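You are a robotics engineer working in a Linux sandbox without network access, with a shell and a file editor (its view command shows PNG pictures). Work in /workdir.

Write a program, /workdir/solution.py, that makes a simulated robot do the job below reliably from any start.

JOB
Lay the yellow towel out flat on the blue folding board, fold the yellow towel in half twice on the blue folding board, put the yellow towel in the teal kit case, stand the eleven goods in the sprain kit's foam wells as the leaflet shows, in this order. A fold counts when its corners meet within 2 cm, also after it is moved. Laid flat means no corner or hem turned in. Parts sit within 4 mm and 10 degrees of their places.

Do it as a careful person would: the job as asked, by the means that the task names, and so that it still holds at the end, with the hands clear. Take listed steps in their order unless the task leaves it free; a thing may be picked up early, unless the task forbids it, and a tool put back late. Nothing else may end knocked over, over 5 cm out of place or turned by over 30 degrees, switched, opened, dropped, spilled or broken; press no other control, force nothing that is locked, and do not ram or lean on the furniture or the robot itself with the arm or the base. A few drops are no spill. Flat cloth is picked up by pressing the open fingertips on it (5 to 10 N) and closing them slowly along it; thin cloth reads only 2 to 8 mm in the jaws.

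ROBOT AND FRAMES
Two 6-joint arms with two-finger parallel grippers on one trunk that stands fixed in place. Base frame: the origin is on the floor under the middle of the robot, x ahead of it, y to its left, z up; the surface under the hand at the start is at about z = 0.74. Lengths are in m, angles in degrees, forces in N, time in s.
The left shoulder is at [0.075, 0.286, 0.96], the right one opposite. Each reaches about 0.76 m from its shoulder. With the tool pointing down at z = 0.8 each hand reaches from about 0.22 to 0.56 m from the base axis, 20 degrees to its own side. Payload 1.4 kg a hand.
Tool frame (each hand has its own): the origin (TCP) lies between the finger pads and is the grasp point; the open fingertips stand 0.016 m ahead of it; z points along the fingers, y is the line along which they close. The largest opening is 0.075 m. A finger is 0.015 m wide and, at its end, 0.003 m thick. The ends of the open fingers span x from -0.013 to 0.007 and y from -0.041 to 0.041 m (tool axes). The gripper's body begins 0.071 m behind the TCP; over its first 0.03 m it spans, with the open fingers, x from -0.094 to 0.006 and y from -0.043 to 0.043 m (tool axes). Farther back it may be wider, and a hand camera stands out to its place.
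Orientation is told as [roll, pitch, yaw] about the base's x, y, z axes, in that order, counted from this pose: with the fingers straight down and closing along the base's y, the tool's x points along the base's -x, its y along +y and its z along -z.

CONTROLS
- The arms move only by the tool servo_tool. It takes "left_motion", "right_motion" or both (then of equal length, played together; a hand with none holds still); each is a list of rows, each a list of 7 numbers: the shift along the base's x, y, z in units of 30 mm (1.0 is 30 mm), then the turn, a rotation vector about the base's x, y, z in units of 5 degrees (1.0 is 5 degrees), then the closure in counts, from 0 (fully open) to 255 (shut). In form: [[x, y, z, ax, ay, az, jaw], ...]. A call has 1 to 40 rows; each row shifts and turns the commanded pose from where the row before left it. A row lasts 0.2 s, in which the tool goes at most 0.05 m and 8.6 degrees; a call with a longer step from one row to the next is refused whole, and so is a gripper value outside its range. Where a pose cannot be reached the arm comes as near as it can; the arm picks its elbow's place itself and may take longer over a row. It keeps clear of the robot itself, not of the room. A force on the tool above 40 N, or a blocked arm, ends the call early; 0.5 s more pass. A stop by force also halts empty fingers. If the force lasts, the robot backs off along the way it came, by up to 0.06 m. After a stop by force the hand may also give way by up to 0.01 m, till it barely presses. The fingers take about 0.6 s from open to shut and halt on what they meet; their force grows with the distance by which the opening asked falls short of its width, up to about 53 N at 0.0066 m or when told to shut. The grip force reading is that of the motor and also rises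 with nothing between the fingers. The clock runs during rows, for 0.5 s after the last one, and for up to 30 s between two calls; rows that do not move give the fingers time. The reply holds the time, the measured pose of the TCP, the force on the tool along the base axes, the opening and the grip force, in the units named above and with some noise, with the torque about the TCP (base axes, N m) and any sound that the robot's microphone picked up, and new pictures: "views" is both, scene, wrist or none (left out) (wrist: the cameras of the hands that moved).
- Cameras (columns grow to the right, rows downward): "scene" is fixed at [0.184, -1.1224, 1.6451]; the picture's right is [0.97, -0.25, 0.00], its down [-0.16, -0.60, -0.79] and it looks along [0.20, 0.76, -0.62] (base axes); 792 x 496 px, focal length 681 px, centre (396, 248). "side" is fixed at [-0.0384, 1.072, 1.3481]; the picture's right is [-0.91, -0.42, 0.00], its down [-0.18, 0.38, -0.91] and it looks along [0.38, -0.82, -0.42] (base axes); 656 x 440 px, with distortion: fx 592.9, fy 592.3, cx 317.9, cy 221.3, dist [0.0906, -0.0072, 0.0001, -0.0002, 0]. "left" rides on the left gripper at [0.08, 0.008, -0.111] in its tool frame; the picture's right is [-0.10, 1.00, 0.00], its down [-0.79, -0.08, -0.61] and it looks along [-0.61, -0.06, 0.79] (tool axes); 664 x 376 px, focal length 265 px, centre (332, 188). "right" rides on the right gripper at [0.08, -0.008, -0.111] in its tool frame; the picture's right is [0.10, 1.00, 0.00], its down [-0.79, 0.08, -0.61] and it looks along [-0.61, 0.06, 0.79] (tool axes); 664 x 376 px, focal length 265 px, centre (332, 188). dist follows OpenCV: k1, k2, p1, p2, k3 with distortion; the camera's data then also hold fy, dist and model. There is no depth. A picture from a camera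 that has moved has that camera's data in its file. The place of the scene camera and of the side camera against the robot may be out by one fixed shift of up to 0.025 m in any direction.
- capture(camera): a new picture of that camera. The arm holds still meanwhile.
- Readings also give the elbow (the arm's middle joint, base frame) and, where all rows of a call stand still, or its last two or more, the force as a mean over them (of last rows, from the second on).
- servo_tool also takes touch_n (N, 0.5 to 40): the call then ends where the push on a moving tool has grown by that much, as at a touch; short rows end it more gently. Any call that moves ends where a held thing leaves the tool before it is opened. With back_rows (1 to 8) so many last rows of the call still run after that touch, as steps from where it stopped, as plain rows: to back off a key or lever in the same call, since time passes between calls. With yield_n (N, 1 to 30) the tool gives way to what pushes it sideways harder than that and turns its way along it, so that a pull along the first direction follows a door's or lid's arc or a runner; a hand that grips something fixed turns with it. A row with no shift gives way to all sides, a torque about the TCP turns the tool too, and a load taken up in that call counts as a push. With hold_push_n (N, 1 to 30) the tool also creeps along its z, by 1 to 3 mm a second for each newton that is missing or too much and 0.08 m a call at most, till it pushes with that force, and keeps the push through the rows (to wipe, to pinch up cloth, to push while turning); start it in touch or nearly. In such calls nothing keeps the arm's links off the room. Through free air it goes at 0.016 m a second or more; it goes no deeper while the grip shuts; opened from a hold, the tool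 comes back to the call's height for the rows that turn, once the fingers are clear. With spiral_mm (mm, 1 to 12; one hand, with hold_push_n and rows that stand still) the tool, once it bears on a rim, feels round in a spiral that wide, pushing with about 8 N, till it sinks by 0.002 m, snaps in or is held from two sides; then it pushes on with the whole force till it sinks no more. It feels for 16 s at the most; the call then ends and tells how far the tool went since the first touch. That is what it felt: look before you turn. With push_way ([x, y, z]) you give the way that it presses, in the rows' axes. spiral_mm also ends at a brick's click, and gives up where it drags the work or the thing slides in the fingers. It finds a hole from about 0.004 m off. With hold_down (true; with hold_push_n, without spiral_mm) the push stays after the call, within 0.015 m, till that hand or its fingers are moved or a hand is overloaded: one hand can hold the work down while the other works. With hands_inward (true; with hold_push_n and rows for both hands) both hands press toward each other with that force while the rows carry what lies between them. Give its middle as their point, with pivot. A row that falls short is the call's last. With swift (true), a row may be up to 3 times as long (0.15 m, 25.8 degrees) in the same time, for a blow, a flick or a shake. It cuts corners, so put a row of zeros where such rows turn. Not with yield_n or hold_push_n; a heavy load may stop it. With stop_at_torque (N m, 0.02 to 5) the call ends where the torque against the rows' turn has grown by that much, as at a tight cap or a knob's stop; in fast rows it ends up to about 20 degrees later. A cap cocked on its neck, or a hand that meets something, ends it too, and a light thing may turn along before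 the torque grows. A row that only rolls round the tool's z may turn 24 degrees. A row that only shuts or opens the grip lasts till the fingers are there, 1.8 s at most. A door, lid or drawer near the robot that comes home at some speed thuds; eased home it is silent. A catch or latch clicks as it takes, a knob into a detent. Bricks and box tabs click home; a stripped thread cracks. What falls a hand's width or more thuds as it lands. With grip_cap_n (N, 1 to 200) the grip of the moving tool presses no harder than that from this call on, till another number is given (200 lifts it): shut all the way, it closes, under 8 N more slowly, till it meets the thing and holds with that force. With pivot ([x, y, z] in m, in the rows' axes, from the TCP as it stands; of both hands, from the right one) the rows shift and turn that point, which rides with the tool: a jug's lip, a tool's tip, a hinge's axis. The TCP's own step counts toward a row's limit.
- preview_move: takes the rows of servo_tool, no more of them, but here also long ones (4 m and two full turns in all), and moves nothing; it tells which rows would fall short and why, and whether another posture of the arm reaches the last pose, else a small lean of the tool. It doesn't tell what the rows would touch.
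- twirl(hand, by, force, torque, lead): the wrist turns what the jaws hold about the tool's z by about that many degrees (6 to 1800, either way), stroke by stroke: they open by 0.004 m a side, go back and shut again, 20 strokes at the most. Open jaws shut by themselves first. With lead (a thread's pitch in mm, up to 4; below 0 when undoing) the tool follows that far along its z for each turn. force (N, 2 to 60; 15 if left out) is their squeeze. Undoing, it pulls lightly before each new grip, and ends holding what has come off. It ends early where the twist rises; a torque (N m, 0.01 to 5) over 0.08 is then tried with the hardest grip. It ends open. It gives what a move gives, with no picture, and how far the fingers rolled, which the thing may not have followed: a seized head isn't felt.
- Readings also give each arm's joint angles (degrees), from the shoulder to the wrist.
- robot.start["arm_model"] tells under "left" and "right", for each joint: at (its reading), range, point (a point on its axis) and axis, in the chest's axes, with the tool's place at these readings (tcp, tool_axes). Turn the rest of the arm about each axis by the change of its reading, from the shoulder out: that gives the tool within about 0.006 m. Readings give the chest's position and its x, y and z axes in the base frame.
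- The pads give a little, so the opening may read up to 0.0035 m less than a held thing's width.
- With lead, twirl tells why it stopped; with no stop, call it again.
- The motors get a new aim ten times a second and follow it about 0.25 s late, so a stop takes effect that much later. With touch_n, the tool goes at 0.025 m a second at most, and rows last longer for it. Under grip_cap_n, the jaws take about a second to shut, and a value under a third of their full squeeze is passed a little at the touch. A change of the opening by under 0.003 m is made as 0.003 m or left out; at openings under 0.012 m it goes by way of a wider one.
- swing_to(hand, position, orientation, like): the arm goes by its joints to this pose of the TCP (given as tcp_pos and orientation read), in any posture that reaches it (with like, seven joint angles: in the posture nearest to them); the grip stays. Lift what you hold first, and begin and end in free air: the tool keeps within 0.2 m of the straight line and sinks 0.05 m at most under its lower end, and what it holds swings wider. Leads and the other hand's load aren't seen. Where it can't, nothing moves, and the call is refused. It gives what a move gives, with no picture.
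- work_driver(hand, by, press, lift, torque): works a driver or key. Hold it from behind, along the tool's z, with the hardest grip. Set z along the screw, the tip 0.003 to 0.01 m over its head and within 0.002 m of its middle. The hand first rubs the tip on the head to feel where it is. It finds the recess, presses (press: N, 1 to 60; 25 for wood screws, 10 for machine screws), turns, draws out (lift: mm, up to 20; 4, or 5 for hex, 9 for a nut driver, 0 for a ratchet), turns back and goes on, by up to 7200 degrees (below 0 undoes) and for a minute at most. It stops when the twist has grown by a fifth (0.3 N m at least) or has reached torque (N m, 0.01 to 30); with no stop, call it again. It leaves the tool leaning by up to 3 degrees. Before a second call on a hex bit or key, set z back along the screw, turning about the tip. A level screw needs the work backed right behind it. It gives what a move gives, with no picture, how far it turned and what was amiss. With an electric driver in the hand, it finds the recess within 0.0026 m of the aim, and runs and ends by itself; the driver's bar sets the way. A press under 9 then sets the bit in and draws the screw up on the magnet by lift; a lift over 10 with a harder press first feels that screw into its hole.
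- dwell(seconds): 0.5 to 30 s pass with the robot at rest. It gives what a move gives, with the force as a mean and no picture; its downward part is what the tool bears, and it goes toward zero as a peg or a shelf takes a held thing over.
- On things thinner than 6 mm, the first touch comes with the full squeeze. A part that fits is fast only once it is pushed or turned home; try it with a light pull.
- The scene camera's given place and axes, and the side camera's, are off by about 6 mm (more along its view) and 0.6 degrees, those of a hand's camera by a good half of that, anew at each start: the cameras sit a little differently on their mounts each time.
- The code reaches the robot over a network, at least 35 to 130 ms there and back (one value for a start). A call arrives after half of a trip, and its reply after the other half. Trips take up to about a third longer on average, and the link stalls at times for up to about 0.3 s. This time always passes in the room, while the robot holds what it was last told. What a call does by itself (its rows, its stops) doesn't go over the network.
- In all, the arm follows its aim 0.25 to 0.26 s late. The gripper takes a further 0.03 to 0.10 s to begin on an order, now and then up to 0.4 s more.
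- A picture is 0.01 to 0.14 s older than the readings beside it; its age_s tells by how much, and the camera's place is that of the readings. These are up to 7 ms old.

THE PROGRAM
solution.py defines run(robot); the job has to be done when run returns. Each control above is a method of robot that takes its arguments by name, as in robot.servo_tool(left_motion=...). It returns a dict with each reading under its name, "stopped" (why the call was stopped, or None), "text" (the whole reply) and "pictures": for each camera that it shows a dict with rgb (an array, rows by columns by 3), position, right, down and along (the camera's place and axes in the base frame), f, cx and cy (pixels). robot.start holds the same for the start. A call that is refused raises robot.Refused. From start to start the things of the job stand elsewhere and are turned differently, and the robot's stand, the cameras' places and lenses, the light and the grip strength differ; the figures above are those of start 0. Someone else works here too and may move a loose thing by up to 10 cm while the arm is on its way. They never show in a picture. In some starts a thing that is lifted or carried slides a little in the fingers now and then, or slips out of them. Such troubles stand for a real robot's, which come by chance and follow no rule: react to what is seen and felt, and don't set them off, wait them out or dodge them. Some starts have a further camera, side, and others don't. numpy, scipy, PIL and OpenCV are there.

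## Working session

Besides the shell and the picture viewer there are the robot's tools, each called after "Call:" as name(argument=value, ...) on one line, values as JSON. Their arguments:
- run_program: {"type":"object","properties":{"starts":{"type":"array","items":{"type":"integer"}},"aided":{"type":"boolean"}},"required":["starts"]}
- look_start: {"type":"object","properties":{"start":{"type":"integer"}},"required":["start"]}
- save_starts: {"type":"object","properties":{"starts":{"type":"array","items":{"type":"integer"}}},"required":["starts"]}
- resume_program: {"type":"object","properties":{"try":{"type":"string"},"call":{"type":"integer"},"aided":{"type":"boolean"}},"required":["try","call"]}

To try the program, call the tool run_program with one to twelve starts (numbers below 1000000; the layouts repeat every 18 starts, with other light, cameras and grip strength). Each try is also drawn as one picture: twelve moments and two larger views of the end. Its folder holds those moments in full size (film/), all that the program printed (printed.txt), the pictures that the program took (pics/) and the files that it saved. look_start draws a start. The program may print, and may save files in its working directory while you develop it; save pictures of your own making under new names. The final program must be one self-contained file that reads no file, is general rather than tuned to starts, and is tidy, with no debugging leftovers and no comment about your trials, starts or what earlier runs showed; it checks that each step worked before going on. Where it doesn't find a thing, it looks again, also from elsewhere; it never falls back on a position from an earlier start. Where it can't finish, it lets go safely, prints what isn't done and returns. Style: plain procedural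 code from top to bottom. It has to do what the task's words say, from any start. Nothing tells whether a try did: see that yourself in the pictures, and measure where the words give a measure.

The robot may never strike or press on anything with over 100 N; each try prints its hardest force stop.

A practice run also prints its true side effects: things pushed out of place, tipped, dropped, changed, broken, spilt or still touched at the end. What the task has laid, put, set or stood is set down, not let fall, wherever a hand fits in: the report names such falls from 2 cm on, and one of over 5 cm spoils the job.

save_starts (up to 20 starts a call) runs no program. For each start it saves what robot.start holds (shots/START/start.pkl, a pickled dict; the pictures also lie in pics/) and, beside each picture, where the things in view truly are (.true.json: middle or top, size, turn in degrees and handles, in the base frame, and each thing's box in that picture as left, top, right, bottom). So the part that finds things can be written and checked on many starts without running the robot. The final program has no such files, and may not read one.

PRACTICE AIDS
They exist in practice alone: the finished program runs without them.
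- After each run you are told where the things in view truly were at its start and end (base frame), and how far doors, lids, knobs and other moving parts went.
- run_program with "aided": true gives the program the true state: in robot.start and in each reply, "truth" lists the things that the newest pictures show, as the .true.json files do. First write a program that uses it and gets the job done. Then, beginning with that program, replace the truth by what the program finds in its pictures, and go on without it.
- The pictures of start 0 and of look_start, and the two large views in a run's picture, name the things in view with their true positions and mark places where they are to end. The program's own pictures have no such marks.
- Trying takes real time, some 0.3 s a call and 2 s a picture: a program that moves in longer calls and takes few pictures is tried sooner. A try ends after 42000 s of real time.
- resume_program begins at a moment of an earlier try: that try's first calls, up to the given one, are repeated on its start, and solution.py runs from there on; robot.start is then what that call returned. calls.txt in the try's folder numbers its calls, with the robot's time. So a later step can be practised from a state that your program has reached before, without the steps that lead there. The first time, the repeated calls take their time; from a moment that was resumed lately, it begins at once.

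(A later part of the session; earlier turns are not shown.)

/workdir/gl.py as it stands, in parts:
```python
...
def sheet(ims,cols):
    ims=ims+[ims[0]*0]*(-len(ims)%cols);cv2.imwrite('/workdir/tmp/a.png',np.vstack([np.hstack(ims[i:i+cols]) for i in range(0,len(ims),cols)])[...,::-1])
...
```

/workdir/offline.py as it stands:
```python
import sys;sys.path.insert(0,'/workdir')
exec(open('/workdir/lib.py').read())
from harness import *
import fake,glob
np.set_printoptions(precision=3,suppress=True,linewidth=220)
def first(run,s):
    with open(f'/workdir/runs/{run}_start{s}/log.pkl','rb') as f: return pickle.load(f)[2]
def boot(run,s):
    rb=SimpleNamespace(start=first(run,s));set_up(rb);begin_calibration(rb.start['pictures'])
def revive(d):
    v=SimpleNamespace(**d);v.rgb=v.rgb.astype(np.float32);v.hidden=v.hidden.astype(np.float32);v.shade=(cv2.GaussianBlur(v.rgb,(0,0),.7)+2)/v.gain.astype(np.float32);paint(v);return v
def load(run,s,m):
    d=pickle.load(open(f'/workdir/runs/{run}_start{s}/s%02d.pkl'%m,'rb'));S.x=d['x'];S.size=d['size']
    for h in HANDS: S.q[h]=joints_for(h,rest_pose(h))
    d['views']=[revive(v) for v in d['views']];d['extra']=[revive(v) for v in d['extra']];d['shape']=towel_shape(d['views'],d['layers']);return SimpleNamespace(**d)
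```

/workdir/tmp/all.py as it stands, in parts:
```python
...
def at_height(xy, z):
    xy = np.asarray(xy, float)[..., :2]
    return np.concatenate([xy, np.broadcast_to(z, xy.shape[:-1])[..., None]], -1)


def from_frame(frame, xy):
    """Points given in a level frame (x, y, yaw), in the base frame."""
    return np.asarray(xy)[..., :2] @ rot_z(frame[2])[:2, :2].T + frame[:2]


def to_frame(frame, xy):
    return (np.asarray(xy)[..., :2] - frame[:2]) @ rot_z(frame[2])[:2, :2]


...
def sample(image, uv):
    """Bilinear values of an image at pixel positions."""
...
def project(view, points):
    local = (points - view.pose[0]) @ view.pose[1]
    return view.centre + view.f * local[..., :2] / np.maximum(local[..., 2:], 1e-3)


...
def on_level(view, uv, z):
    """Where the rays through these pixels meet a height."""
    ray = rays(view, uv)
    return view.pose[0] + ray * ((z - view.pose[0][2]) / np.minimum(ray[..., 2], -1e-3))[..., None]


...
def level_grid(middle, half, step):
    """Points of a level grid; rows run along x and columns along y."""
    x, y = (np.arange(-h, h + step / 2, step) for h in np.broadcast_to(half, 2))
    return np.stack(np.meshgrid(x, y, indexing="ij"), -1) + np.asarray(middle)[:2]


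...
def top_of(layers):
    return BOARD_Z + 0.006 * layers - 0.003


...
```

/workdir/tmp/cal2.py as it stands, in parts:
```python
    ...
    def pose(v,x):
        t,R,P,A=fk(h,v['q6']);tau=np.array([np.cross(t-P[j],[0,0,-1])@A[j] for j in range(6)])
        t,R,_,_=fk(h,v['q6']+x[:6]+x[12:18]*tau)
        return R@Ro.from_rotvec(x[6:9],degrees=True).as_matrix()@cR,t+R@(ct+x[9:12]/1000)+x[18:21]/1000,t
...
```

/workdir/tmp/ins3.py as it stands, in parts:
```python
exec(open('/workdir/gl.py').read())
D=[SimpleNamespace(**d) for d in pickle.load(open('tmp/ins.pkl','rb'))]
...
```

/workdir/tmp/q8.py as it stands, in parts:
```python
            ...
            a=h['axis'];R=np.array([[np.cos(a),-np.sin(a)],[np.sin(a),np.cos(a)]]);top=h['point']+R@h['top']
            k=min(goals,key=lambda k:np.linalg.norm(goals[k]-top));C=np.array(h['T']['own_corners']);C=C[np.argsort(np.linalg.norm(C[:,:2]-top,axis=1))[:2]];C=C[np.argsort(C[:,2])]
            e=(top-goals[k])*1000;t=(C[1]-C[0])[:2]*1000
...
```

```bash
cd /workdir; cat > tmp/hh.py <<'E'
exec(open('/workdir/gl.py').read())
ims=[]
for run,s,h in eval(sys.argv[1]):
    d=pickle.load(open(f'runs/{run}_start{s}/h%02d.pkl'%h,'rb'));v=revive(d['view']);fr=np.r_[d['point'],d['axis']]
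    g=level_grid((-.025,-.025),.05,.00025);uv=project(v,at_height(from_frame(fr,g),top_of(d['layers'])));im=np.ascontiguousarray(sample(v.rgb,uv).clip(0,255).astype(np.uint8))
    px=lambda p:tuple(np.round((np.asarray(p)+.075)[::-1]/.00025).astype(int).tolist())
    C=np.array(d['T']['own_corners']);C=C[np.argsort(C[:,2])]
    for k,c in enumerate(C):
        p=to_frame(fr,on_level(v,project(v,c),top_of(d['layers'])));cv2.circle(im,px(p),4,(255,0,0));cv2.putText(im,str(k),px(p+.001),0,.5,(255,255,255))
    cv2.drawMarker(im,px((0,0)),(0,255,0),0,12)
    if d['top'] is not None: cv2.drawMarker(im,px(d['top']),(255,0,255),0,12)
    cv2.putText(im,f'{s} h{h} cam {(1000*np.r_[to_frame(fr,v.pose[0]),v.pose[0][2]-BOARD_Z]).round()}',(3,15),0,.5,(255,255,255));ims.append(im)
sheet(ims,4)
E
python3 tmp/hh.py "[('028',73,3),('028',73,4),('028',76,3),('028',76,4),('028',71,3),('028',71,4),('028',68,3),('028',68,4)]"
```

```text
(no output)
```

View /workdir/tmp/a.png

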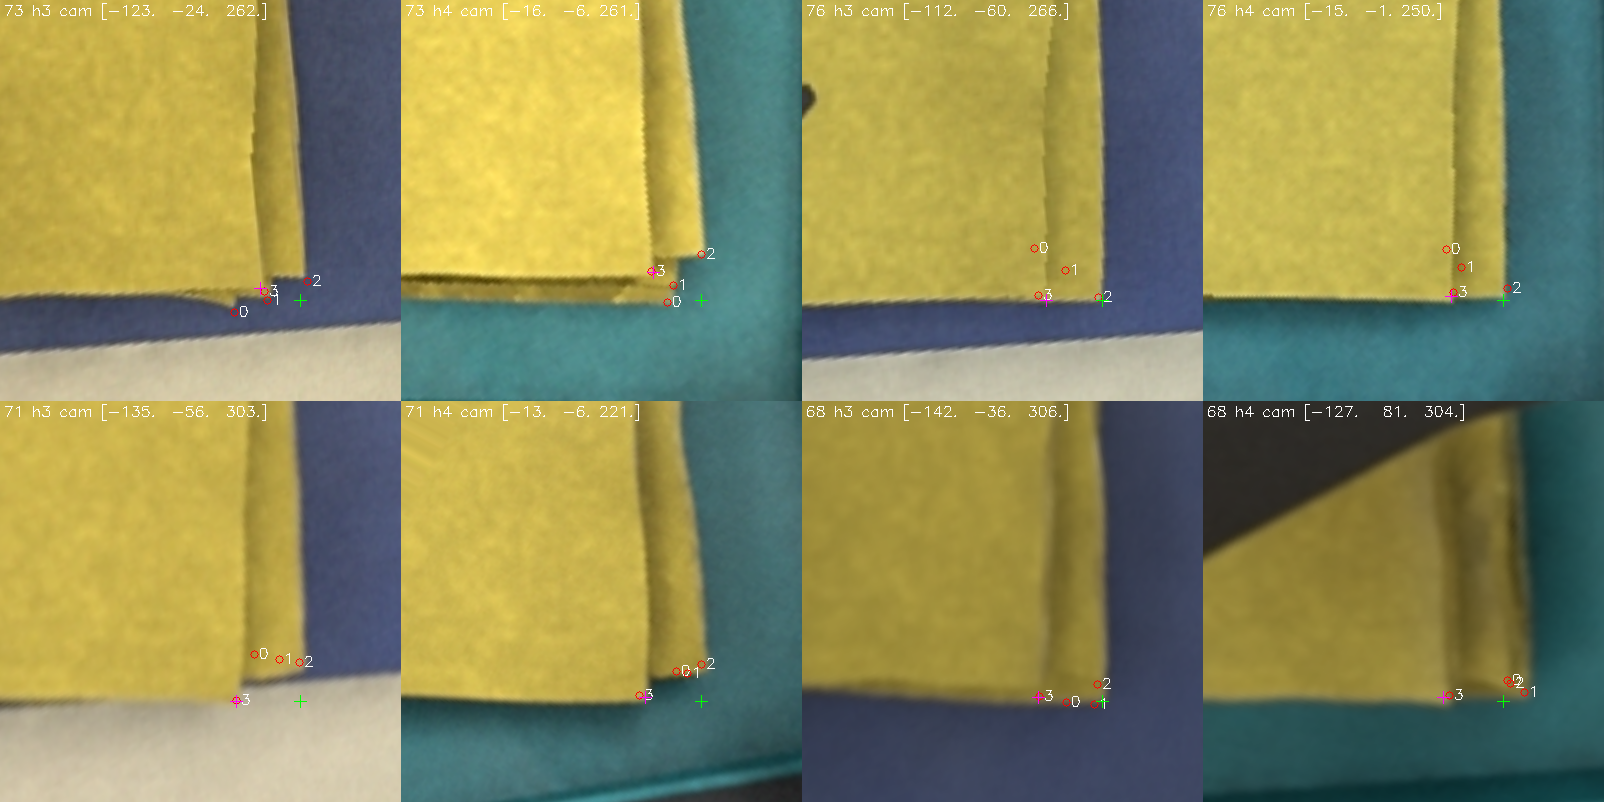

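```bash
cd /workdir; cat > tmp/q9.py <<'E'
import sys,re,glob,numpy as np,pickle
np.set_printoptions(precision=0,suppress=True,linewidth=200)
f=lambda v:'(%s)'%','.join('%3d'%x for x in np.round(v))
rows=[]
for run in sys.argv[1:]:
  for d in sorted(glob.glob(f'/workdir/runs/{run}_start*'),key=lambda s:int(s.split('start')[-1])):
    L=[l.strip() for l in open(d+'/dev.txt')];s=d.split('start')[-1]
    for i,l in enumerate(L):
        if not l.startswith('flip 2'): continue
        try:
            e=next(j for j in range(i,i+4) if L[j].startswith('end'));m=next(j for j in range(e,e+6) if L[j].startswith('[L4'))
        except StopIteration: continue
        ev=lambda t:eval(re.sub(r'array\(([^)]*)\)',r'\1',t))
        F=ev(l[7:])[0];E=ev('('+L[e][4:].replace(')] [[',')], [[')+')');mid=ev(L[e+1][4:])
        p=max(j for j in range(i) if L[j].startswith('[L2'));A=np.array(eval(re.search(r'\[\[.*\]\]',L[p])[0]));B=np.array(eval(re.search(r'\[\[.*\]\]',L[m])[0]))
        o=np.argsort(A[:,1]);r=o[:2][np.argsort(A[o[:2],2])];lf=o[2:][np.argsort(A[o[2:],2])];order=[lf[0],lf[1],r[1],r[0]]
        sd=pickle.load(open(d+'/s%02d.pkl'%int(re.match(r'\[L4 m(\d+)',L[m])[1]),'rb'))
        A,B,Eend=A[order],B[order],np.array(E[1])[order]
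        g0=np.array(F[3]);gE=np.array(E[0][0][2]);tip=np.array(E[0][0][1]);spot=np.array(F[2])
        m1,m2=[np.array(x[1])-g0 if x[1] else np.array([99,99]) for x in mid[:2]]
        print(f'{run} {s}',"mid",f(m1),'late',f(m2),'goal moved',f(gE-g0),'true L1 moved: mid',f(np.array(mid[0][2])[order][1,:2]-A[1,:2]),'late',f(np.array(mid[1][2])[order][1,:2]-A[1,:2]),'end',f(Eend[1,:2]-A[1,:2]),'after',f(B[1,:2]-A[1,:2]),'| spot',f(spot),'tip-goal',f(tip[:2]-gE),'| L2-L0',f(B[2,:2]-B[0,:2]),'L3-L0',f(B[3,:2]-B[0,:2]),'L1-L0',f(A[1,:2]-A[0,:2]),'R',f(A[2,:2]-A[3,:2]))
E
python3 tmp/q9.py 027 028
```

```text
027 36 mid (  3, -8) late (  2, -8) goal moved (  3, -8) true L1 moved: mid (  3, -9) late (  3, -9) end (  4, -9) after (  4, -9) | spot (-53, 48) tip-goal (-44,-61) | L2-L0 ( -5,  5) L3-L0 ( -1,-15) L1-L0 (  2,  3) R ( -3,  8)
027 36 mid (  3, -9) late (  4, -9) goal moved (  3, -9) true L1 moved: mid (  2,-11) late (  2,-11) end (  3,-13) after (  4,-13) | spot (-49, 52) tip-goal (-52,-56) | L2-L0 ( -1,  5) L3-L0 (  2,-13) L1-L0 ( -2, -5) R ( -1,  5)
027 36 mid (  4,-11) late (  5,-12) goal moved (  4,-11) true L1 moved: mid (  4,-12) late (  4,-11) end (  7,-11) after (  7,-11) | spot (-52, 48) tip-goal (-47,-59) | L2-L0 (-14,  5) L3-L0 (-11, -9) L1-L0 ( -4,  1) R (  1,  2)
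027 37 mid (  1, -5) late (  3, -6) goal moved (  1, -5) true L1 moved: mid (  1, -7) late (  1, -6) end (  2, -7) after (  4, -6) | spot (-57, 42) tip-goal (-45,-59) | L2-L0 (-10,  3) L3-L0 ( -6,-11) L1-L0 ( -5,  2) R ( -3, 12)
027 37 mid (  2,-11) late ( 10,-11) goal moved (  2,-11) true L1 moved: mid (  3,-10) late (  3, -8) end (  6,-11) after ( 10,-24) | spot (-54, 52) tip-goal (-63,-53) | L2-L0 (  2,  9) L3-L0 ( -6, -6) L1-L0 (  8, -1) R (  7,  6)
027 38 mid (  5, -9) late (  6, -8) goal moved (  5, -8) true L1 moved: mid (  6, -9) late (  6, -6) end (  6, -6) after ( 13,-22) | spot (-55, 49) tip-goal (-56,-54) | L2-L0 (  9,  9) L3-L0 ( -2, -7) L1-L0 ( 12,  1) R ( 12,  5)
027 38 mid (  5, -9) late ( 10,-11) goal moved (  5,-11) true L1 moved: mid (  2,-11) late (  2,-10) end (  4,-12) after (  6,-14) | spot (-56, 50) tip-goal (-55,-55) | L2-L0 ( -1, 19) L3-L0 (  3,  4) L1-L0 ( -2,  4) R ( -4,  9)
027 38 mid (  3, -8) late (  5, -9) goal moved (  3, -9) true L1 moved: mid (  2, -9) late (  2, -8) end (  3, -7) after (  6,-19) | spot (-47, 57) tip-goal (-67,-45) | L2-L0 ( -2, 14) L3-L0 ( -8,  0) L1-L0 (  1,  2) R (  9,  9)
027 39 mid (  6, -6) late (  7,  2) goal moved (  6,  0) true L1 moved: mid (  2, -7) late ( -1,  2) end (  5, 10) after (  8, 11) | spot (-54, 54) tip-goal (-56,-56) | L2-L0 (  4,  6) L3-L0 (  5, -9) L1-L0 ( -1,  3) R ( -3, 10)
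027 39 mid (  4, -9) late (  7,-12) goal moved (  4,-11) true L1 moved: mid (  3, -9) late (  3, -8) end (  5, -7) after (  6, -7) | spot (-52, 54) tip-goal (-51,-56) | L2-L0 (  7,  9) L3-L0 ( -3,-10) L1-L0 (  0,  9) R (  8, 11)
027 39 mid (  3, -4) late (  4, -4) goal moved (  2, -4) true L1 moved: mid (  1, -6) late (  1, -5) end (  1, -5) after (  1, -6) | spot (-56, 48) tip-goal (-52,-59) | L2-L0 ( -3, 16) L3-L0 ( -4,  3) L1-L0 ( -4,  6) R (  3, 11)
027 40 mid (  3, -7) late (  5, -6) goal moved (  2, -6) true L1 moved: mid (  1, -7) late (  1, -4) end (  2, -5) after (  3, -5) | spot (-53, 53) tip-goal (-57,-54) | L2-L0 (  0, 14) L3-L0 (-11,  4) L1-L0 (  2,  7) R ( 11, 10)
027 40 mid (  4,-10) late (  4, -9) goal moved (  4, -9) true L1 moved: mid (  4,-10) late (  4,-10) end (  5,-13) after (  6,-14) | spot (-59, 39) tip-goal (-48,-59) | L2-L0 (-15,  2) L3-L0 (  2,  4) L1-L0 (  2,  3) R (-20,-20)
027 41 mid (  3, -7) late (  5, -3) goal moved (  3, -4) true L1 moved: mid (  2, -8) late (  2, -2) end (  2,  0) after (  3, -2) | spot (-48, 53) tip-goal (-50,-55) | L2-L0 ( -5, 12) L3-L0 ( -1, -6) L1-L0 ( -2,  8) R ( -1,  5)
027 41 mid (  6,-14) late (  7,-16) goal moved (  6,-16) true L1 moved: mid (  5,-13) late (  5,-13) end (  5,-13) after (  6,-14) | spot (-52, 47) tip-goal (-52,-54) | L2-L0 ( -2,  6) L3-L0 ( -6,-15) L1-L0 ( -4,  4) R (  0, 11)
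027 41 mid (  1, -9) late (  5, -4) goal moved (  1, -5) true L1 moved: mid (  0, -7) late (  2, -2) end (  2, -2) after (  3, -4) | spot (-50, 51) tip-goal (-59,-50) | L2-L0 ( -3, 11) L3-L0 ( -5, -2) L1-L0 (  2,  2) R ( -2, 10)
027 42 mid (  5, -8) late (  6, -5) goal moved (  5, -6) true L1 moved: mid (  6,-10) late (  6, -6) end (  7, -8) after (  8, -7) | spot (-58, 29) tip-goal (-39,-56) | L2-L0 ( -4,  9) L3-L0 (-11, -6) L1-L0 (  2,  3) R ( 15, 12)
027 43 mid (  3, -9) late ( 18, -5) goal moved (  3, -6) true L1 moved: mid (  3, -9) late ( 11, -3) end ( 11, -1) after ( 11, -2) | spot (-45, 47) tip-goal (-48,-53) | L2-L0 (-17, 10) L3-L0 (-17, -6) L1-L0 ( -3,  4) R (  1,  9)
027 43 mid (  4,-13) late ( 13,-15) goal moved (  4,-14) true L1 moved: mid (  2,-13) late (  3,-13) end (  3,-13) after (  4,-13) | spot (-54, 54) tip-goal (-62,-51) | L2-L0 ( -2, 11) L3-L0 ( -7,-13) L1-L0 ( -2,  9) R (  1,  9)
027 44 mid (  3, -9) late (  8, -8) goal moved (  3, -8) true L1 moved: mid (  2,-10) late (  2, -9) end (  5, -7) after (  6,-11) | spot (-52, 52) tip-goal (-59,-53) | L2-L0 ( -6,  9) L3-L0 (-18,-65) L1-L0 (-11,  4) R (  4,  7)
027 44 mid (  4,-10) late (  4, -7) goal moved (  4, -8) true L1 moved: mid (  4,-10) late (  3, -6) end (  4, -4) after (  4, -4) | spot (-55, 49) tip-goal (-56,-55) | L2-L0 ( -3,  7) L3-L0 ( -8, -9) L1-L0 (  0,  0) R (  2, -2)
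027 45 mid (  4,-10) late (  4,-11) goal moved (  4,-11) true L1 moved: mid (  3,-11) late (  3,-11) end (  4,-14) after (  5,-18) | spot (-52, 50) tip-goal (-55,-51) | L2-L0 ( -8, 14) L3-L0 ( -4, -4) L1-L0 ( -2,  0) R ( -6,  5)
027 45 mid (  6, -8) late (  4, -4) goal moved (  5, -5) true L1 moved: mid (  3, -9) late ( -2, -4) end (  2, -2) after (  6, -5) | spot (-59, 43) tip-goal (-48,-63) | L2-L0 (-12, 10) L3-L0 (-11, -5) L1-L0 ( -3,  7) R (  2, 10)
027 46 mid (  2, -8) late (  2, -8) goal moved (  2, -8) true L1 moved: mid (  1, -8) late (  1, -8) end (  3, -5) after (  4, -7) | spot (-48, 54) tip-goal (-57,-50) | L2-L0 ( -6, 12) L3-L0 ( -2, -4) L1-L0 ( -2,  3) R (  0,  6)
027 46 mid (  3, -9) late (  8, -6) goal moved (  3, -7) true L1 moved: mid (  4,-10) late (  4, -6) end ( 13, -6) after ( 14, -8) | spot (-59, 47) tip-goal (-52,-59) | L2-L0 (-19, 17) L3-L0 (-29,  6) L1-L0 ( -1,  6) R ( 14, 10)
028 65 mid (  6, -8) late ( 10, -9) goal moved (  6, -9) true L1 moved: mid (  4, -7) late (  4, -5) end (  4, -6) after (  5, -4) | spot (-56, 51) tip-goal (-54,-59) | L2-L0 (  3, -4) L3-L0 ( -3, -8) L1-L0 ( -2,  4) R (  5, 18)
028 65 mid (  2,-10) late (  3, -8) goal moved (  2, -9) true L1 moved: mid (  3,-11) late (  2, -9) end (  5, -3) after (  6, -6) | spot (-53, 54) tip-goal (-52,-54) | L2-L0 ( -7, 11) L3-L0 ( -1, -2) L1-L0 ( -3, 10) R (  1, 12)
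028 65 mid (  7, -4) late ( 14, -5) goal moved (  8, -5) true L1 moved: mid (  3, -6) late (  2, -5) end (  2, -5) after (  5, -4) | spot (-58, 44) tip-goal (-50,-57) | L2-L0 ( 10,  1) L3-L0 ( -1, -5) L1-L0 ( -5,  4) R (  7, 13)
028 66 mid (  4, -7) late (  3, -7) goal moved (  4, -7) true L1 moved: mid (  2, -8) late (  2, -7) end (  2, -6) after (  2, -6) | spot (-59, 46) tip-goal (-45,-64) | L2-L0 ( -8,  8) L3-L0 ( -3, -7) L1-L0 ( -5,  7) R ( -3, 10)
028 67 mid (  2,-11) late (  3,-12) goal moved (  2,-12) true L1 moved: mid (  2,-12) late (  2,-11) end (  2,-12) after (  2,-12) | spot (-51, 55) tip-goal (-59,-48) | L2-L0 (  1, 17) L3-L0 (  4,  2) L1-L0 ( -4,  5) R ( -2, 11)
028 67 mid (  2, -8) late (  7, -7) goal moved (  2, -7) true L1 moved: mid (  1, -9) late (  0, -7) end (  6, -4) after (  2, 11) | spot (-50, 54) tip-goal (-60,-48) | L2-L0 (-13, 14) L3-L0 (-15,  7) L1-L0 ( -1, 10) R ( 13,  8)
028 68 mid (  2, -7) late (  9, -8) goal moved (  2, -7) true L1 moved: mid (  2, -9) late (  2, -8) end (  6,-10) after (  6,-10) | spot (-53, 54) tip-goal (-54,-54) | L2-L0 (-12,  7) L3-L0 (-12, -8) L1-L0 ( -1,  7) R (  6, 12)
028 69 mid (  2, -2) late (  2, -2) goal moved (  2, -2) true L1 moved: mid (  1, -5) late (  1, -4) end (  1, -5) after ( -1, -9) | spot (-47, 56) tip-goal (-57,-50) | L2-L0 ( -2, 24) L3-L0 (  0,  9) L1-L0 ( -5,  5) R ( -3,  9)
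028 69 mid (  5,-14) late (  5, -9) goal moved (  5,-10) true L1 moved: mid (  7,-15) late (  4, -9) end (  5, -5) after (  7, -9) | spot (-46, 49) tip-goal (-47,-50) | L2-L0 (  1, 12) L3-L0 (-14,-11) L1-L0 (  5,  9) R ( 15, 11)
028 69 mid (  3,-11) late (  8,-11) goal moved (  3,-11) true L1 moved: mid (  2,-13) late (  2,-12) end (  2,-12) after (  2,-12) | spot (-51, 46) tip-goal (-46,-52) | L2-L0 ( -8,  9) L3-L0 (-13,  3) L1-L0 ( -7, 11) R ( 13, 15)
028 70 mid (  4,-10) late (  7,-12) goal moved (  4,-11) true L1 moved: mid (  2,-12) late (  3,-11) end (  3,-12) after (  6,-11) | spot (-50, 54) tip-goal (-57,-56) | L2-L0 ( -1, 16) L3-L0 ( -3,  5) L1-L0 ( -7,  4) R (  7,  9)
028 71 mid (  4, -8) late (  5, -4) goal moved (  4, -5) true L1 moved: mid (  4, -9) late (  3, -4) end (  4,  0) after (  9,-18) | spot (-50, 52) tip-goal (-55,-52) | L2-L0 ( -2, 10) L3-L0 (  1, -8) L1-L0 ( -1,  5) R ( -4, 10)
028 72 mid (  1,-10) late (  0, -9) goal moved (  1, -9) true L1 moved: mid (  1,-10) late (  1,-10) end (  1,-10) after (  1,-10) | spot (-52, 55) tip-goal (-54,-58) | L2-L0 ( -4,  0) L3-L0 ( -8, -9) L1-L0 ( -7,  6) R (  5, 10)
028 73 mid (  2, -9) late (  7, -8) goal moved (  2, -8) true L1 moved: mid (  2,-11) late (  3,-10) end (  5,-11) after (  7,-20) | spot (-50, 55) tip-goal (-55,-55) | L2-L0 (-12, 19) L3-L0 (-13,  8) L1-L0 ( -4, 10) R (  2, 11)
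028 74 mid (  0, -5) late (  2, -6) goal moved (  0, -5) true L1 moved: mid (  0, -6) late (  0, -6) end (  1, -7) after (  1, -6) | spot (-50, 55) tip-goal (-52,-52) | L2-L0 ( -4, 22) L3-L0 ( -1, -1) L1-L0 ( -3, 13) R (  4,  7)
028 74 mid (  4, -9) late (  4, -9) goal moved (  4, -9) true L1 moved: mid (  3,-10) late (  3, -9) end (  4, -8) after (  4, -9) | spot (-53, 50) tip-goal (-47,-57) | L2-L0 ( -3, 15) L3-L0 ( -3, -2) L1-L0 ( -1,  6) R ( -1,  9)
028 75 mid (  2, -4) late (  7, -4) goal moved (  1, -3) true L1 moved: mid (  2, -7) late (  2, -5) end (  2, -7) after (  3, -7) | spot (-53, 53) tip-goal (-55,-52) | L2-L0 ( -8,  9) L3-L0 (-11,  7) L1-L0 (-10, 10) R ( -4, 15)
028 76 mid (  5,-12) late (  8, -9) goal moved (  5,-10) true L1 moved: mid (  3,-12) late (  3, -8) end (  4, -8) after (  5, -8) | spot (-53, 53) tip-goal (-59,-52) | L2-L0 (  9, 14) L3-L0 (  5, -2) L1-L0 (  2,  8) R (  1,  7)
```

```bash
cd /workdir; cat > tmp/ins4.py <<'E'
import pickle,numpy as np
R=pickle.load(open('tmp/ins2.pkl','rb'))
print('run s n kind ok | off rad tan | err rad tan z | way deg | true way rad tan | z | tooltilt, true lean, est lean, end tilt | end rad tan z')
for r in R:
    if (r[3]=='roll' and r[0]=='028' and r[1] in('71','75','69')) or r[3]=='box' and r[0]!='023':
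        m=lambda *i:' '.join('%5.1f'%(r[j]*1e3) for j in i)
        print(r[0],r[1],'%3d'%r[2],r[3][:3],'IN ' if r[4] else 'out','|',m(5,6),'|',m(7,8,9),'| %4.0f |'%np.degrees(np.arctan2(r[11],r[10])),m(12,13,14),'|',m(15),'| %2.0f %2d %2.0f %2d |'%r[16:20],m(20,21,22))
E
python3 tmp/ins4.py
```

```text
run s n kind ok | off rad tan | err rad tan z | way deg | true way rad tan | z | tooltilt, true lean, est lean, end tilt | end rad tan z
026 12  36 box out |  -0.9  -1.7 |   0.6  -0.2  -1.1 |  111 |  -0.9  -1.5  -1.5 |   8.4 | 30 13 12  3 |   3.0  -6.5  15.5
026 12  38 box IN  |  -1.8  -1.8 |   0.3   0.1  -0.8 | -162 |   2.6  -2.1  -1.9 |   6.8 | 26 10 12  3 |   1.6  -1.7   1.5
026 14  33 box out |   0.0  -2.4 |   0.7  -0.5  -0.7 | -170 |   1.0  -0.7  -1.9 |   6.6 | 31 11 11  1 |  -0.1  -1.4  11.5
026 14  35 box IN  |  -2.8   0.4 |  -0.4   0.6  -0.3 |  102 |   0.4  -2.4  -0.1 |   7.3 | 36 15 12  2 |  -0.6  -1.6   3.5
026 15  35 box out |  -0.8   0.1 |  -0.4   0.6   3.3 |  103 |  -0.4  -0.3  -0.5 |  12.8 | 32 12 12  3 |   2.1  -4.7  14.5
026 15  37 box out |   1.5   0.0 |  -0.2   0.1  -0.1 | -165 |  -1.6   1.7  -0.1 |   8.4 | 30 10 12  2 |   8.2  -2.8  14.5
026 15  39 box IN  |  -0.8   0.4 |  -0.3  -0.2  -0.0 | -166 |   0.4  -0.5   0.6 |   7.1 | 30 10 12  3 |   1.0  -2.0   4.5
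026 16  38 box out |  -0.4  -1.9 |   0.3  -0.1   0.8 |  107 |  -1.5  -0.7  -1.7 |   9.4 | 32 12 12  1 |   1.0  -5.3  14.5
026 16  40 box IN  |  -1.4   0.0 |  -0.1  -0.0  -0.1 | -162 |   1.3  -1.4   0.0 |   6.9 | 33 12 12  1 |  -0.1  -1.7   1.5
026 17  37 box out |   0.7  -4.2 |   1.3  -0.3  -0.2 |  102 |  -3.6  -0.6  -3.9 |   8.1 | 32 12 12  1 |   0.2  -6.0  14.5
026 17  39 box out |  -3.0   2.3 |   0.8   0.2   0.6 | -168 |   3.3  -3.8   2.1 |   8.9 | 37 15 12  2 |   5.0   1.7  14.5
026 17  41 box IN  |   1.2   1.0 |   0.1   0.1  -0.1 |  -81 |  -0.8   1.1   1.0 |   7.7 | 22 10 12  3 |  -1.2  -0.8   1.5
026 19  33 box out |   1.4  -1.8 |  -0.3   0.0   0.6 |  116 |  -2.4   1.6  -1.9 |   8.8 | 39 12 12  5 |   3.3  -2.2  12.5
026 19  35 box out |  -0.2   2.2 |  -0.2   0.2   1.1 |  -61 |  -1.8  -0.0   2.0 |   4.8 | 29  8 12  5 |  12.3   1.6  15.5
026 19  37 box out |  -0.6  -0.9 |   2.3  -0.3   0.4 |   27 |  -2.9  -2.9  -0.6 |   6.7 | 37  8 12  2 |   1.0  -3.6  13.5
026 19  39 box IN  |   0.4   0.5 |   1.4  -0.5  -1.7 |  -63 |  -1.3  -1.0   0.9 |   8.7 | 46  9 12  3 |  -1.0  -0.5   1.5
026 23  30 box IN  |  -0.9   1.4 |   1.2  -0.3   1.3 |  113 |   2.4  -2.1   1.7 |   7.9 | 31 12 11  1 |  -0.7   0.8   4.5
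026 24  28 box IN  |   1.1  -2.6 |   0.5  -0.2  -1.1 |  104 |  -2.5   0.6  -2.4 |   6.8 | 41 12 12  1 |  -1.1  -0.5   2.5
026 27  31 box IN  |   3.9  -2.7 |   0.3   0.5  -0.0 |  -67 |   4.4   3.5  -3.3 |  11.0 | 37 12 12  5 |  -1.8  -0.7   1.5
026 28  59 box IN  |   0.1  -0.6 |   0.5  -0.7   0.3 | -169 |   0.3  -0.4   0.1 |   7.9 | 37 12 12  1 |   0.4  -1.3   3.5
026 29  31 box out |  -0.9  -3.4 |   0.7  -0.3  -0.0 |   98 |  -2.9  -1.6  -3.2 |   7.1 | 33 13 13  1 |   3.4  -6.4  14.5
026 29  33 box IN  |   1.1   0.0 |  -0.0  -0.0  -0.0 | -174 |  -1.1   1.1   0.1 |   8.4 | 33 11 12  1 |  -0.3  -1.5   1.5
028 65  28 box IN  |  -1.9  -1.0 |   0.9   0.1  -0.7 |   97 |  -0.8  -2.8  -1.1 |   8.5 | 32 13 12  3 |   1.7  -0.8   2.5
028 66  40 box IN  |   2.1  -3.3 |   1.4  -0.3  -2.1 | -164 |   0.1   0.7  -3.0 |   7.2 | 19 13 12  1 |   0.5  -1.3   0.5
028 68  35 box IN  |  -0.1  -2.9 |   1.1   0.0  -0.1 | -173 |   1.6  -1.2  -3.0 |   7.4 | 32 11 11  1 |   0.5  -1.6   3.5
028 69  20 rol IN  |  -0.3  -3.4 |  -0.7   0.2   3.8 |  137 |  -2.7   0.3  -3.6 |  12.3 | 27 12 12  3 |   1.2  -1.8   1.5
028 69  24 rol IN  |  -2.0  -1.3 |   0.5  -0.2  -1.3 | -169 |   2.7  -2.5  -1.1 |   6.1 | 14 12 12  3 |  -1.2  -2.4   3.5
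028 69  28 box out |  -5.2  -0.7 |   0.3  -0.0   4.9 |  102 |   0.4  -5.5  -0.7 |  11.8 | 32 13 12  1 |   1.4  -4.1  14.5
028 69  30 box out |  -2.0  -0.8 |   0.3  -0.1  -0.4 | -165 |   2.4  -2.3  -0.7 |   6.7 | 33 12 12  2 |   4.5  -2.9  13.5
028 69  32 box out |   0.4   0.7 |   0.3   0.0  -0.6 |  -76 |  -0.6   0.1   0.7 |  10.0 | 18 11 12  1 |   3.9   2.6  13.5
028 69  34 box IN  |  -0.7   0.8 |   0.1  -0.3  -0.1 |   13 |  -0.6  -0.9   1.1 |   9.8 | 18 11 11  1 |  -0.5   1.7   0.5
028 70  34 box out |  -0.7  -1.9 |   1.0  -0.4   0.0 |  107 |  -1.0  -1.6  -1.5 |   8.7 | 32 12 12  2 |   0.4  -6.2  14.5
028 70  36 box IN  |  -1.8   0.3 |   0.3  -0.2  -0.2 | -161 |   1.8  -2.1   0.5 |   6.5 | 33 11 12  2 |   0.9  -2.3   3.5
028 71  27 rol out |  -0.9  -1.7 |  -1.9  -1.0   1.5 |   97 |  -0.8   1.0  -0.7 |   9.2 | 30 12 12  3 |   0.5  -2.8  14.5
028 71  29 rol out |  -0.1  -1.3 |  -2.1   0.3   1.1 |  140 |  -2.6   2.0  -1.6 |   8.7 | 33 10 12  2 |   5.8  -1.8  14.5
028 71  31 rol out |   0.6   0.7 |  -1.8  -0.3   1.7 | -132 |  -2.4   2.4   1.0 |   9.6 | 32 10 12  2 |   5.6   1.5  14.5
028 71  33 rol out |  -1.0   0.8 |  -2.5   0.1   0.9 | -176 |  -1.5   1.5   0.7 |   2.9 | 35 10 12  2 |   8.5  -0.0  14.5
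028 71  35 rol out |   1.5  -1.0 |  -1.9  -0.3   2.3 |  139 |  -3.1   3.5  -0.7 |   3.2 | 32 10 12  2 |   8.5  -0.2  14.5
028 71  37 rol out |  -0.2   0.4 |  -2.7  -0.8   1.7 | -133 |  -2.6   2.5   1.2 |   7.2 | 32 11 12  2 |   6.3   2.2  14.5
028 71  46 rol out |   0.4  -5.1 |  -1.9  -0.4   1.9 |   97 |  -4.9   2.3  -4.6 |   7.6 | 30 12 12  3 |   4.4  -7.5  14.5
028 71  48 rol out |   2.1  -2.6 |  -2.4  -0.0   1.1 |  140 |  -5.1   4.5  -2.6 |   8.6 | 34 11 12  3 |   5.1  -3.9  15.5
028 71  50 rol out |  -0.6   0.2 |  -2.9  -0.2   1.6 | -131 |  -1.8   2.3   0.4 |   5.0 | 34 10 12  2 |   4.1   0.1  14.5
028 71  52 rol out |  -1.9  -0.9 |  -2.5  -0.1   1.1 | -177 |  -0.5   0.6  -0.7 |   2.7 | 36  9 12  2 |   4.1  -0.1  14.5
028 71  54 rol out |   0.5  -1.1 |  -3.1   0.0   1.1 |  138 |  -3.4   3.5  -1.2 |   8.2 | 33 11 12  3 |   7.1  -1.7  14.5
028 71  56 rol out |  -1.3   0.1 |  -2.6  -0.3   1.1 | -133 |  -1.2   1.3   0.4 |   7.6 | 33 10 12  3 |   3.2   2.1  14.5
028 71  61 rol IN  |   0.1  -1.6 |  -1.8  -0.3   2.4 |  -86 |   1.4   1.9  -1.3 |   9.6 | 32 12 12  3 |   1.8  -0.8   2.5
028 71  66 rol out |  -1.4  -3.0 |  -5.3  -2.1   1.4 |   97 |  -1.3   3.9  -0.8 |   7.4 | 37 12 11  3 |   6.6  -2.0  13.5
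028 71  68 rol out |   2.5  -2.7 |  -3.8  -0.8   1.5 |  144 |  -6.1   6.3  -1.9 |   9.7 | 38 11 12  3 |   7.8  -4.1  15.5
028 71  70 rol out |  -0.7  -1.9 |  -2.7  -0.9   2.9 |   51 |   0.6   2.0  -0.9 |   8.0 | 20 16 12  5 |   1.3  -0.7  12.5
028 71  72 rol out |   0.6  -0.1 |  -2.2  -0.6   0.6 | -172 |  -2.8   2.8   0.5 |   6.3 | 40  9 12  1 |  11.8  -0.5  14.5
028 71  74 rol out |   0.2   0.4 |  -2.7  -1.1   0.7 | -130 |  -3.0   2.9   1.5 |   6.4 | 38  8 12  0 |   6.3   2.6  13.5
028 71  76 rol out |  -1.4  -1.7 |  -2.4  -0.7   1.6 |   99 |  -1.1   0.9  -1.0 |   2.8 | 28 14 12  4 |   3.0  -1.9  12.5
028 71  82 rol out |  -0.1  -4.6 |  -1.6  -1.0   0.6 |   99 |  -3.7   1.5  -3.5 |   6.8 | 26 13 13  2 |   5.3  -7.4  14.5
028 71  84 rol IN  |  -0.6  -1.4 |  -1.3  -0.5   2.5 |  144 |  -1.1   0.7  -0.9 |   7.7 | 30 10 12  4 |   1.2   0.7   1.5
028 71  88 box out |   2.8  -5.3 |   0.6  -0.7   0.7 |  103 |  -5.0   2.2  -4.6 |   8.0 | 32 12 12 11 |   0.9   0.8  10.5
028 71  90 box out |   3.7  -2.4 |  -0.4  -0.2   2.1 |  -78 |   2.9   4.2  -2.1 |   5.7 | 28  9 11 15 |  10.3  -0.7  17.5
028 71  92 box IN  |  -1.1  -0.8 |   0.9  -0.4  -1.5 |   12 |  -2.0  -2.0  -0.5 |   6.8 | 40 10 12 12 |  -3.8   2.7   3.5
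028 72  32 box out |   2.2  -2.8 |   0.8   0.2  -0.2 |  117 |  -3.3   1.4  -3.0 |   9.7 | 32 12 12  1 |   1.8  -0.7  12.5
028 72  34 box IN  |  -1.3  -0.4 |  -0.4   0.6  -0.2 | -151 |   1.3  -0.9  -1.0 |   6.3 | 34 13 12  1 |   1.3  -2.2   3.5
028 73  30 box IN  |   0.6  -1.8 |  -0.7   0.5   0.9 |  -62 |   2.6   1.4  -2.3 |   6.2 | 25 12 12  3 |  -0.2  -1.0   1.5
028 74  41 box out |   4.5  -4.7 |  -0.0   0.3   3.1 | -173 |  -4.0   4.6  -5.0 |  12.6 | 35 12 12  5 |   1.6  -3.3  12.5
028 74  43 box out |  -2.1  -1.3 |  -0.7   0.8   1.3 |  101 |  -1.8  -1.5  -2.1 |   5.0 | 40 16 12  8 |  -0.5   0.7  10.5
028 74  45 box out |   6.3  -3.7 |   0.2  -0.2   0.3 |  -81 |   4.5   6.1  -3.6 |   7.0 | 23  8 11 10 |   7.9  -2.1  16.5
028 74  47 box out |   1.0  -0.6 |   0.9  -0.1  -0.4 |    7 |   0.0   0.1  -0.5 |   7.3 | 40  8 12 12 |   2.1  -0.6  10.5
028 75  28 rol out |  -4.1  -0.5 |  -2.1  -0.4   1.5 |  129 |   1.2  -2.0  -0.1 |   7.9 | 26 12 12  2 |   3.2  -2.2  13.5
028 75  30 rol out |  -2.1  -2.1 |  -1.4  -0.6   2.0 |   86 |  -1.6  -0.7  -1.6 |   8.0 | 16 13 12 12 |   0.4  -0.7   9.5
028 75  32 rol IN  |  -6.1  -0.1 |  -1.1   0.2   0.8 |  177 |   4.9  -5.0  -0.4 |  -4.6 | 18 14 11  5 |  -1.4   0.3   2.5
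028 75  36 rol IN  |  -0.8  -2.5 |  -0.9  -0.8   0.0 |  180 |  -0.1   0.1  -1.7 |   7.2 | 13 12 11  2 |   0.3   0.7   5.5
028 75  40 box out |   0.3  -0.9 |   0.1   0.0   0.3 |   94 |  -0.9   0.2  -0.9 |   9.7 | 32 13 12  3 |   1.5  -3.2  12.5
028 75  42 box out |  -3.2   1.6 |  -0.1   0.5   0.1 | -176 |   3.1  -3.1   1.1 |   7.6 | 33 15 12  2 |   5.4   1.3  13.5
028 75  44 box IN  |  -0.6   0.9 |  -0.1  -0.1   0.2 |   97 |   1.1  -0.6   1.0 |   8.2 | 29 12 12  1 |  -0.3  -0.0   0.5
028 76  38 box out |   0.2  -1.9 |   0.7   0.9   0.5 |  103 |  -2.6  -0.5  -2.8 |   5.3 | 32 12 12  3 |  -0.0   0.1  11.5
028 76  40 box out |   0.3  -2.0 |   0.6   0.5   2.1 |   15 |  -1.0  -0.4  -2.5 |   7.3 | 24  8 11  9 |   1.7  -3.3  11.5
028 76  42 box out |   5.8  -3.4 |   0.8  -0.4   1.8 |  -73 |   4.3   5.1  -3.0 |   7.5 | 27  9 12  5 |  12.7  -2.2  15.5
028 76  44 box IN  |  -1.1  -0.0 |   1.9  -0.3  -2.3 |  -75 |  -1.0  -3.0   0.3 |   5.8 | 43  9 12  4 |  -2.2  -0.7   1.5
```

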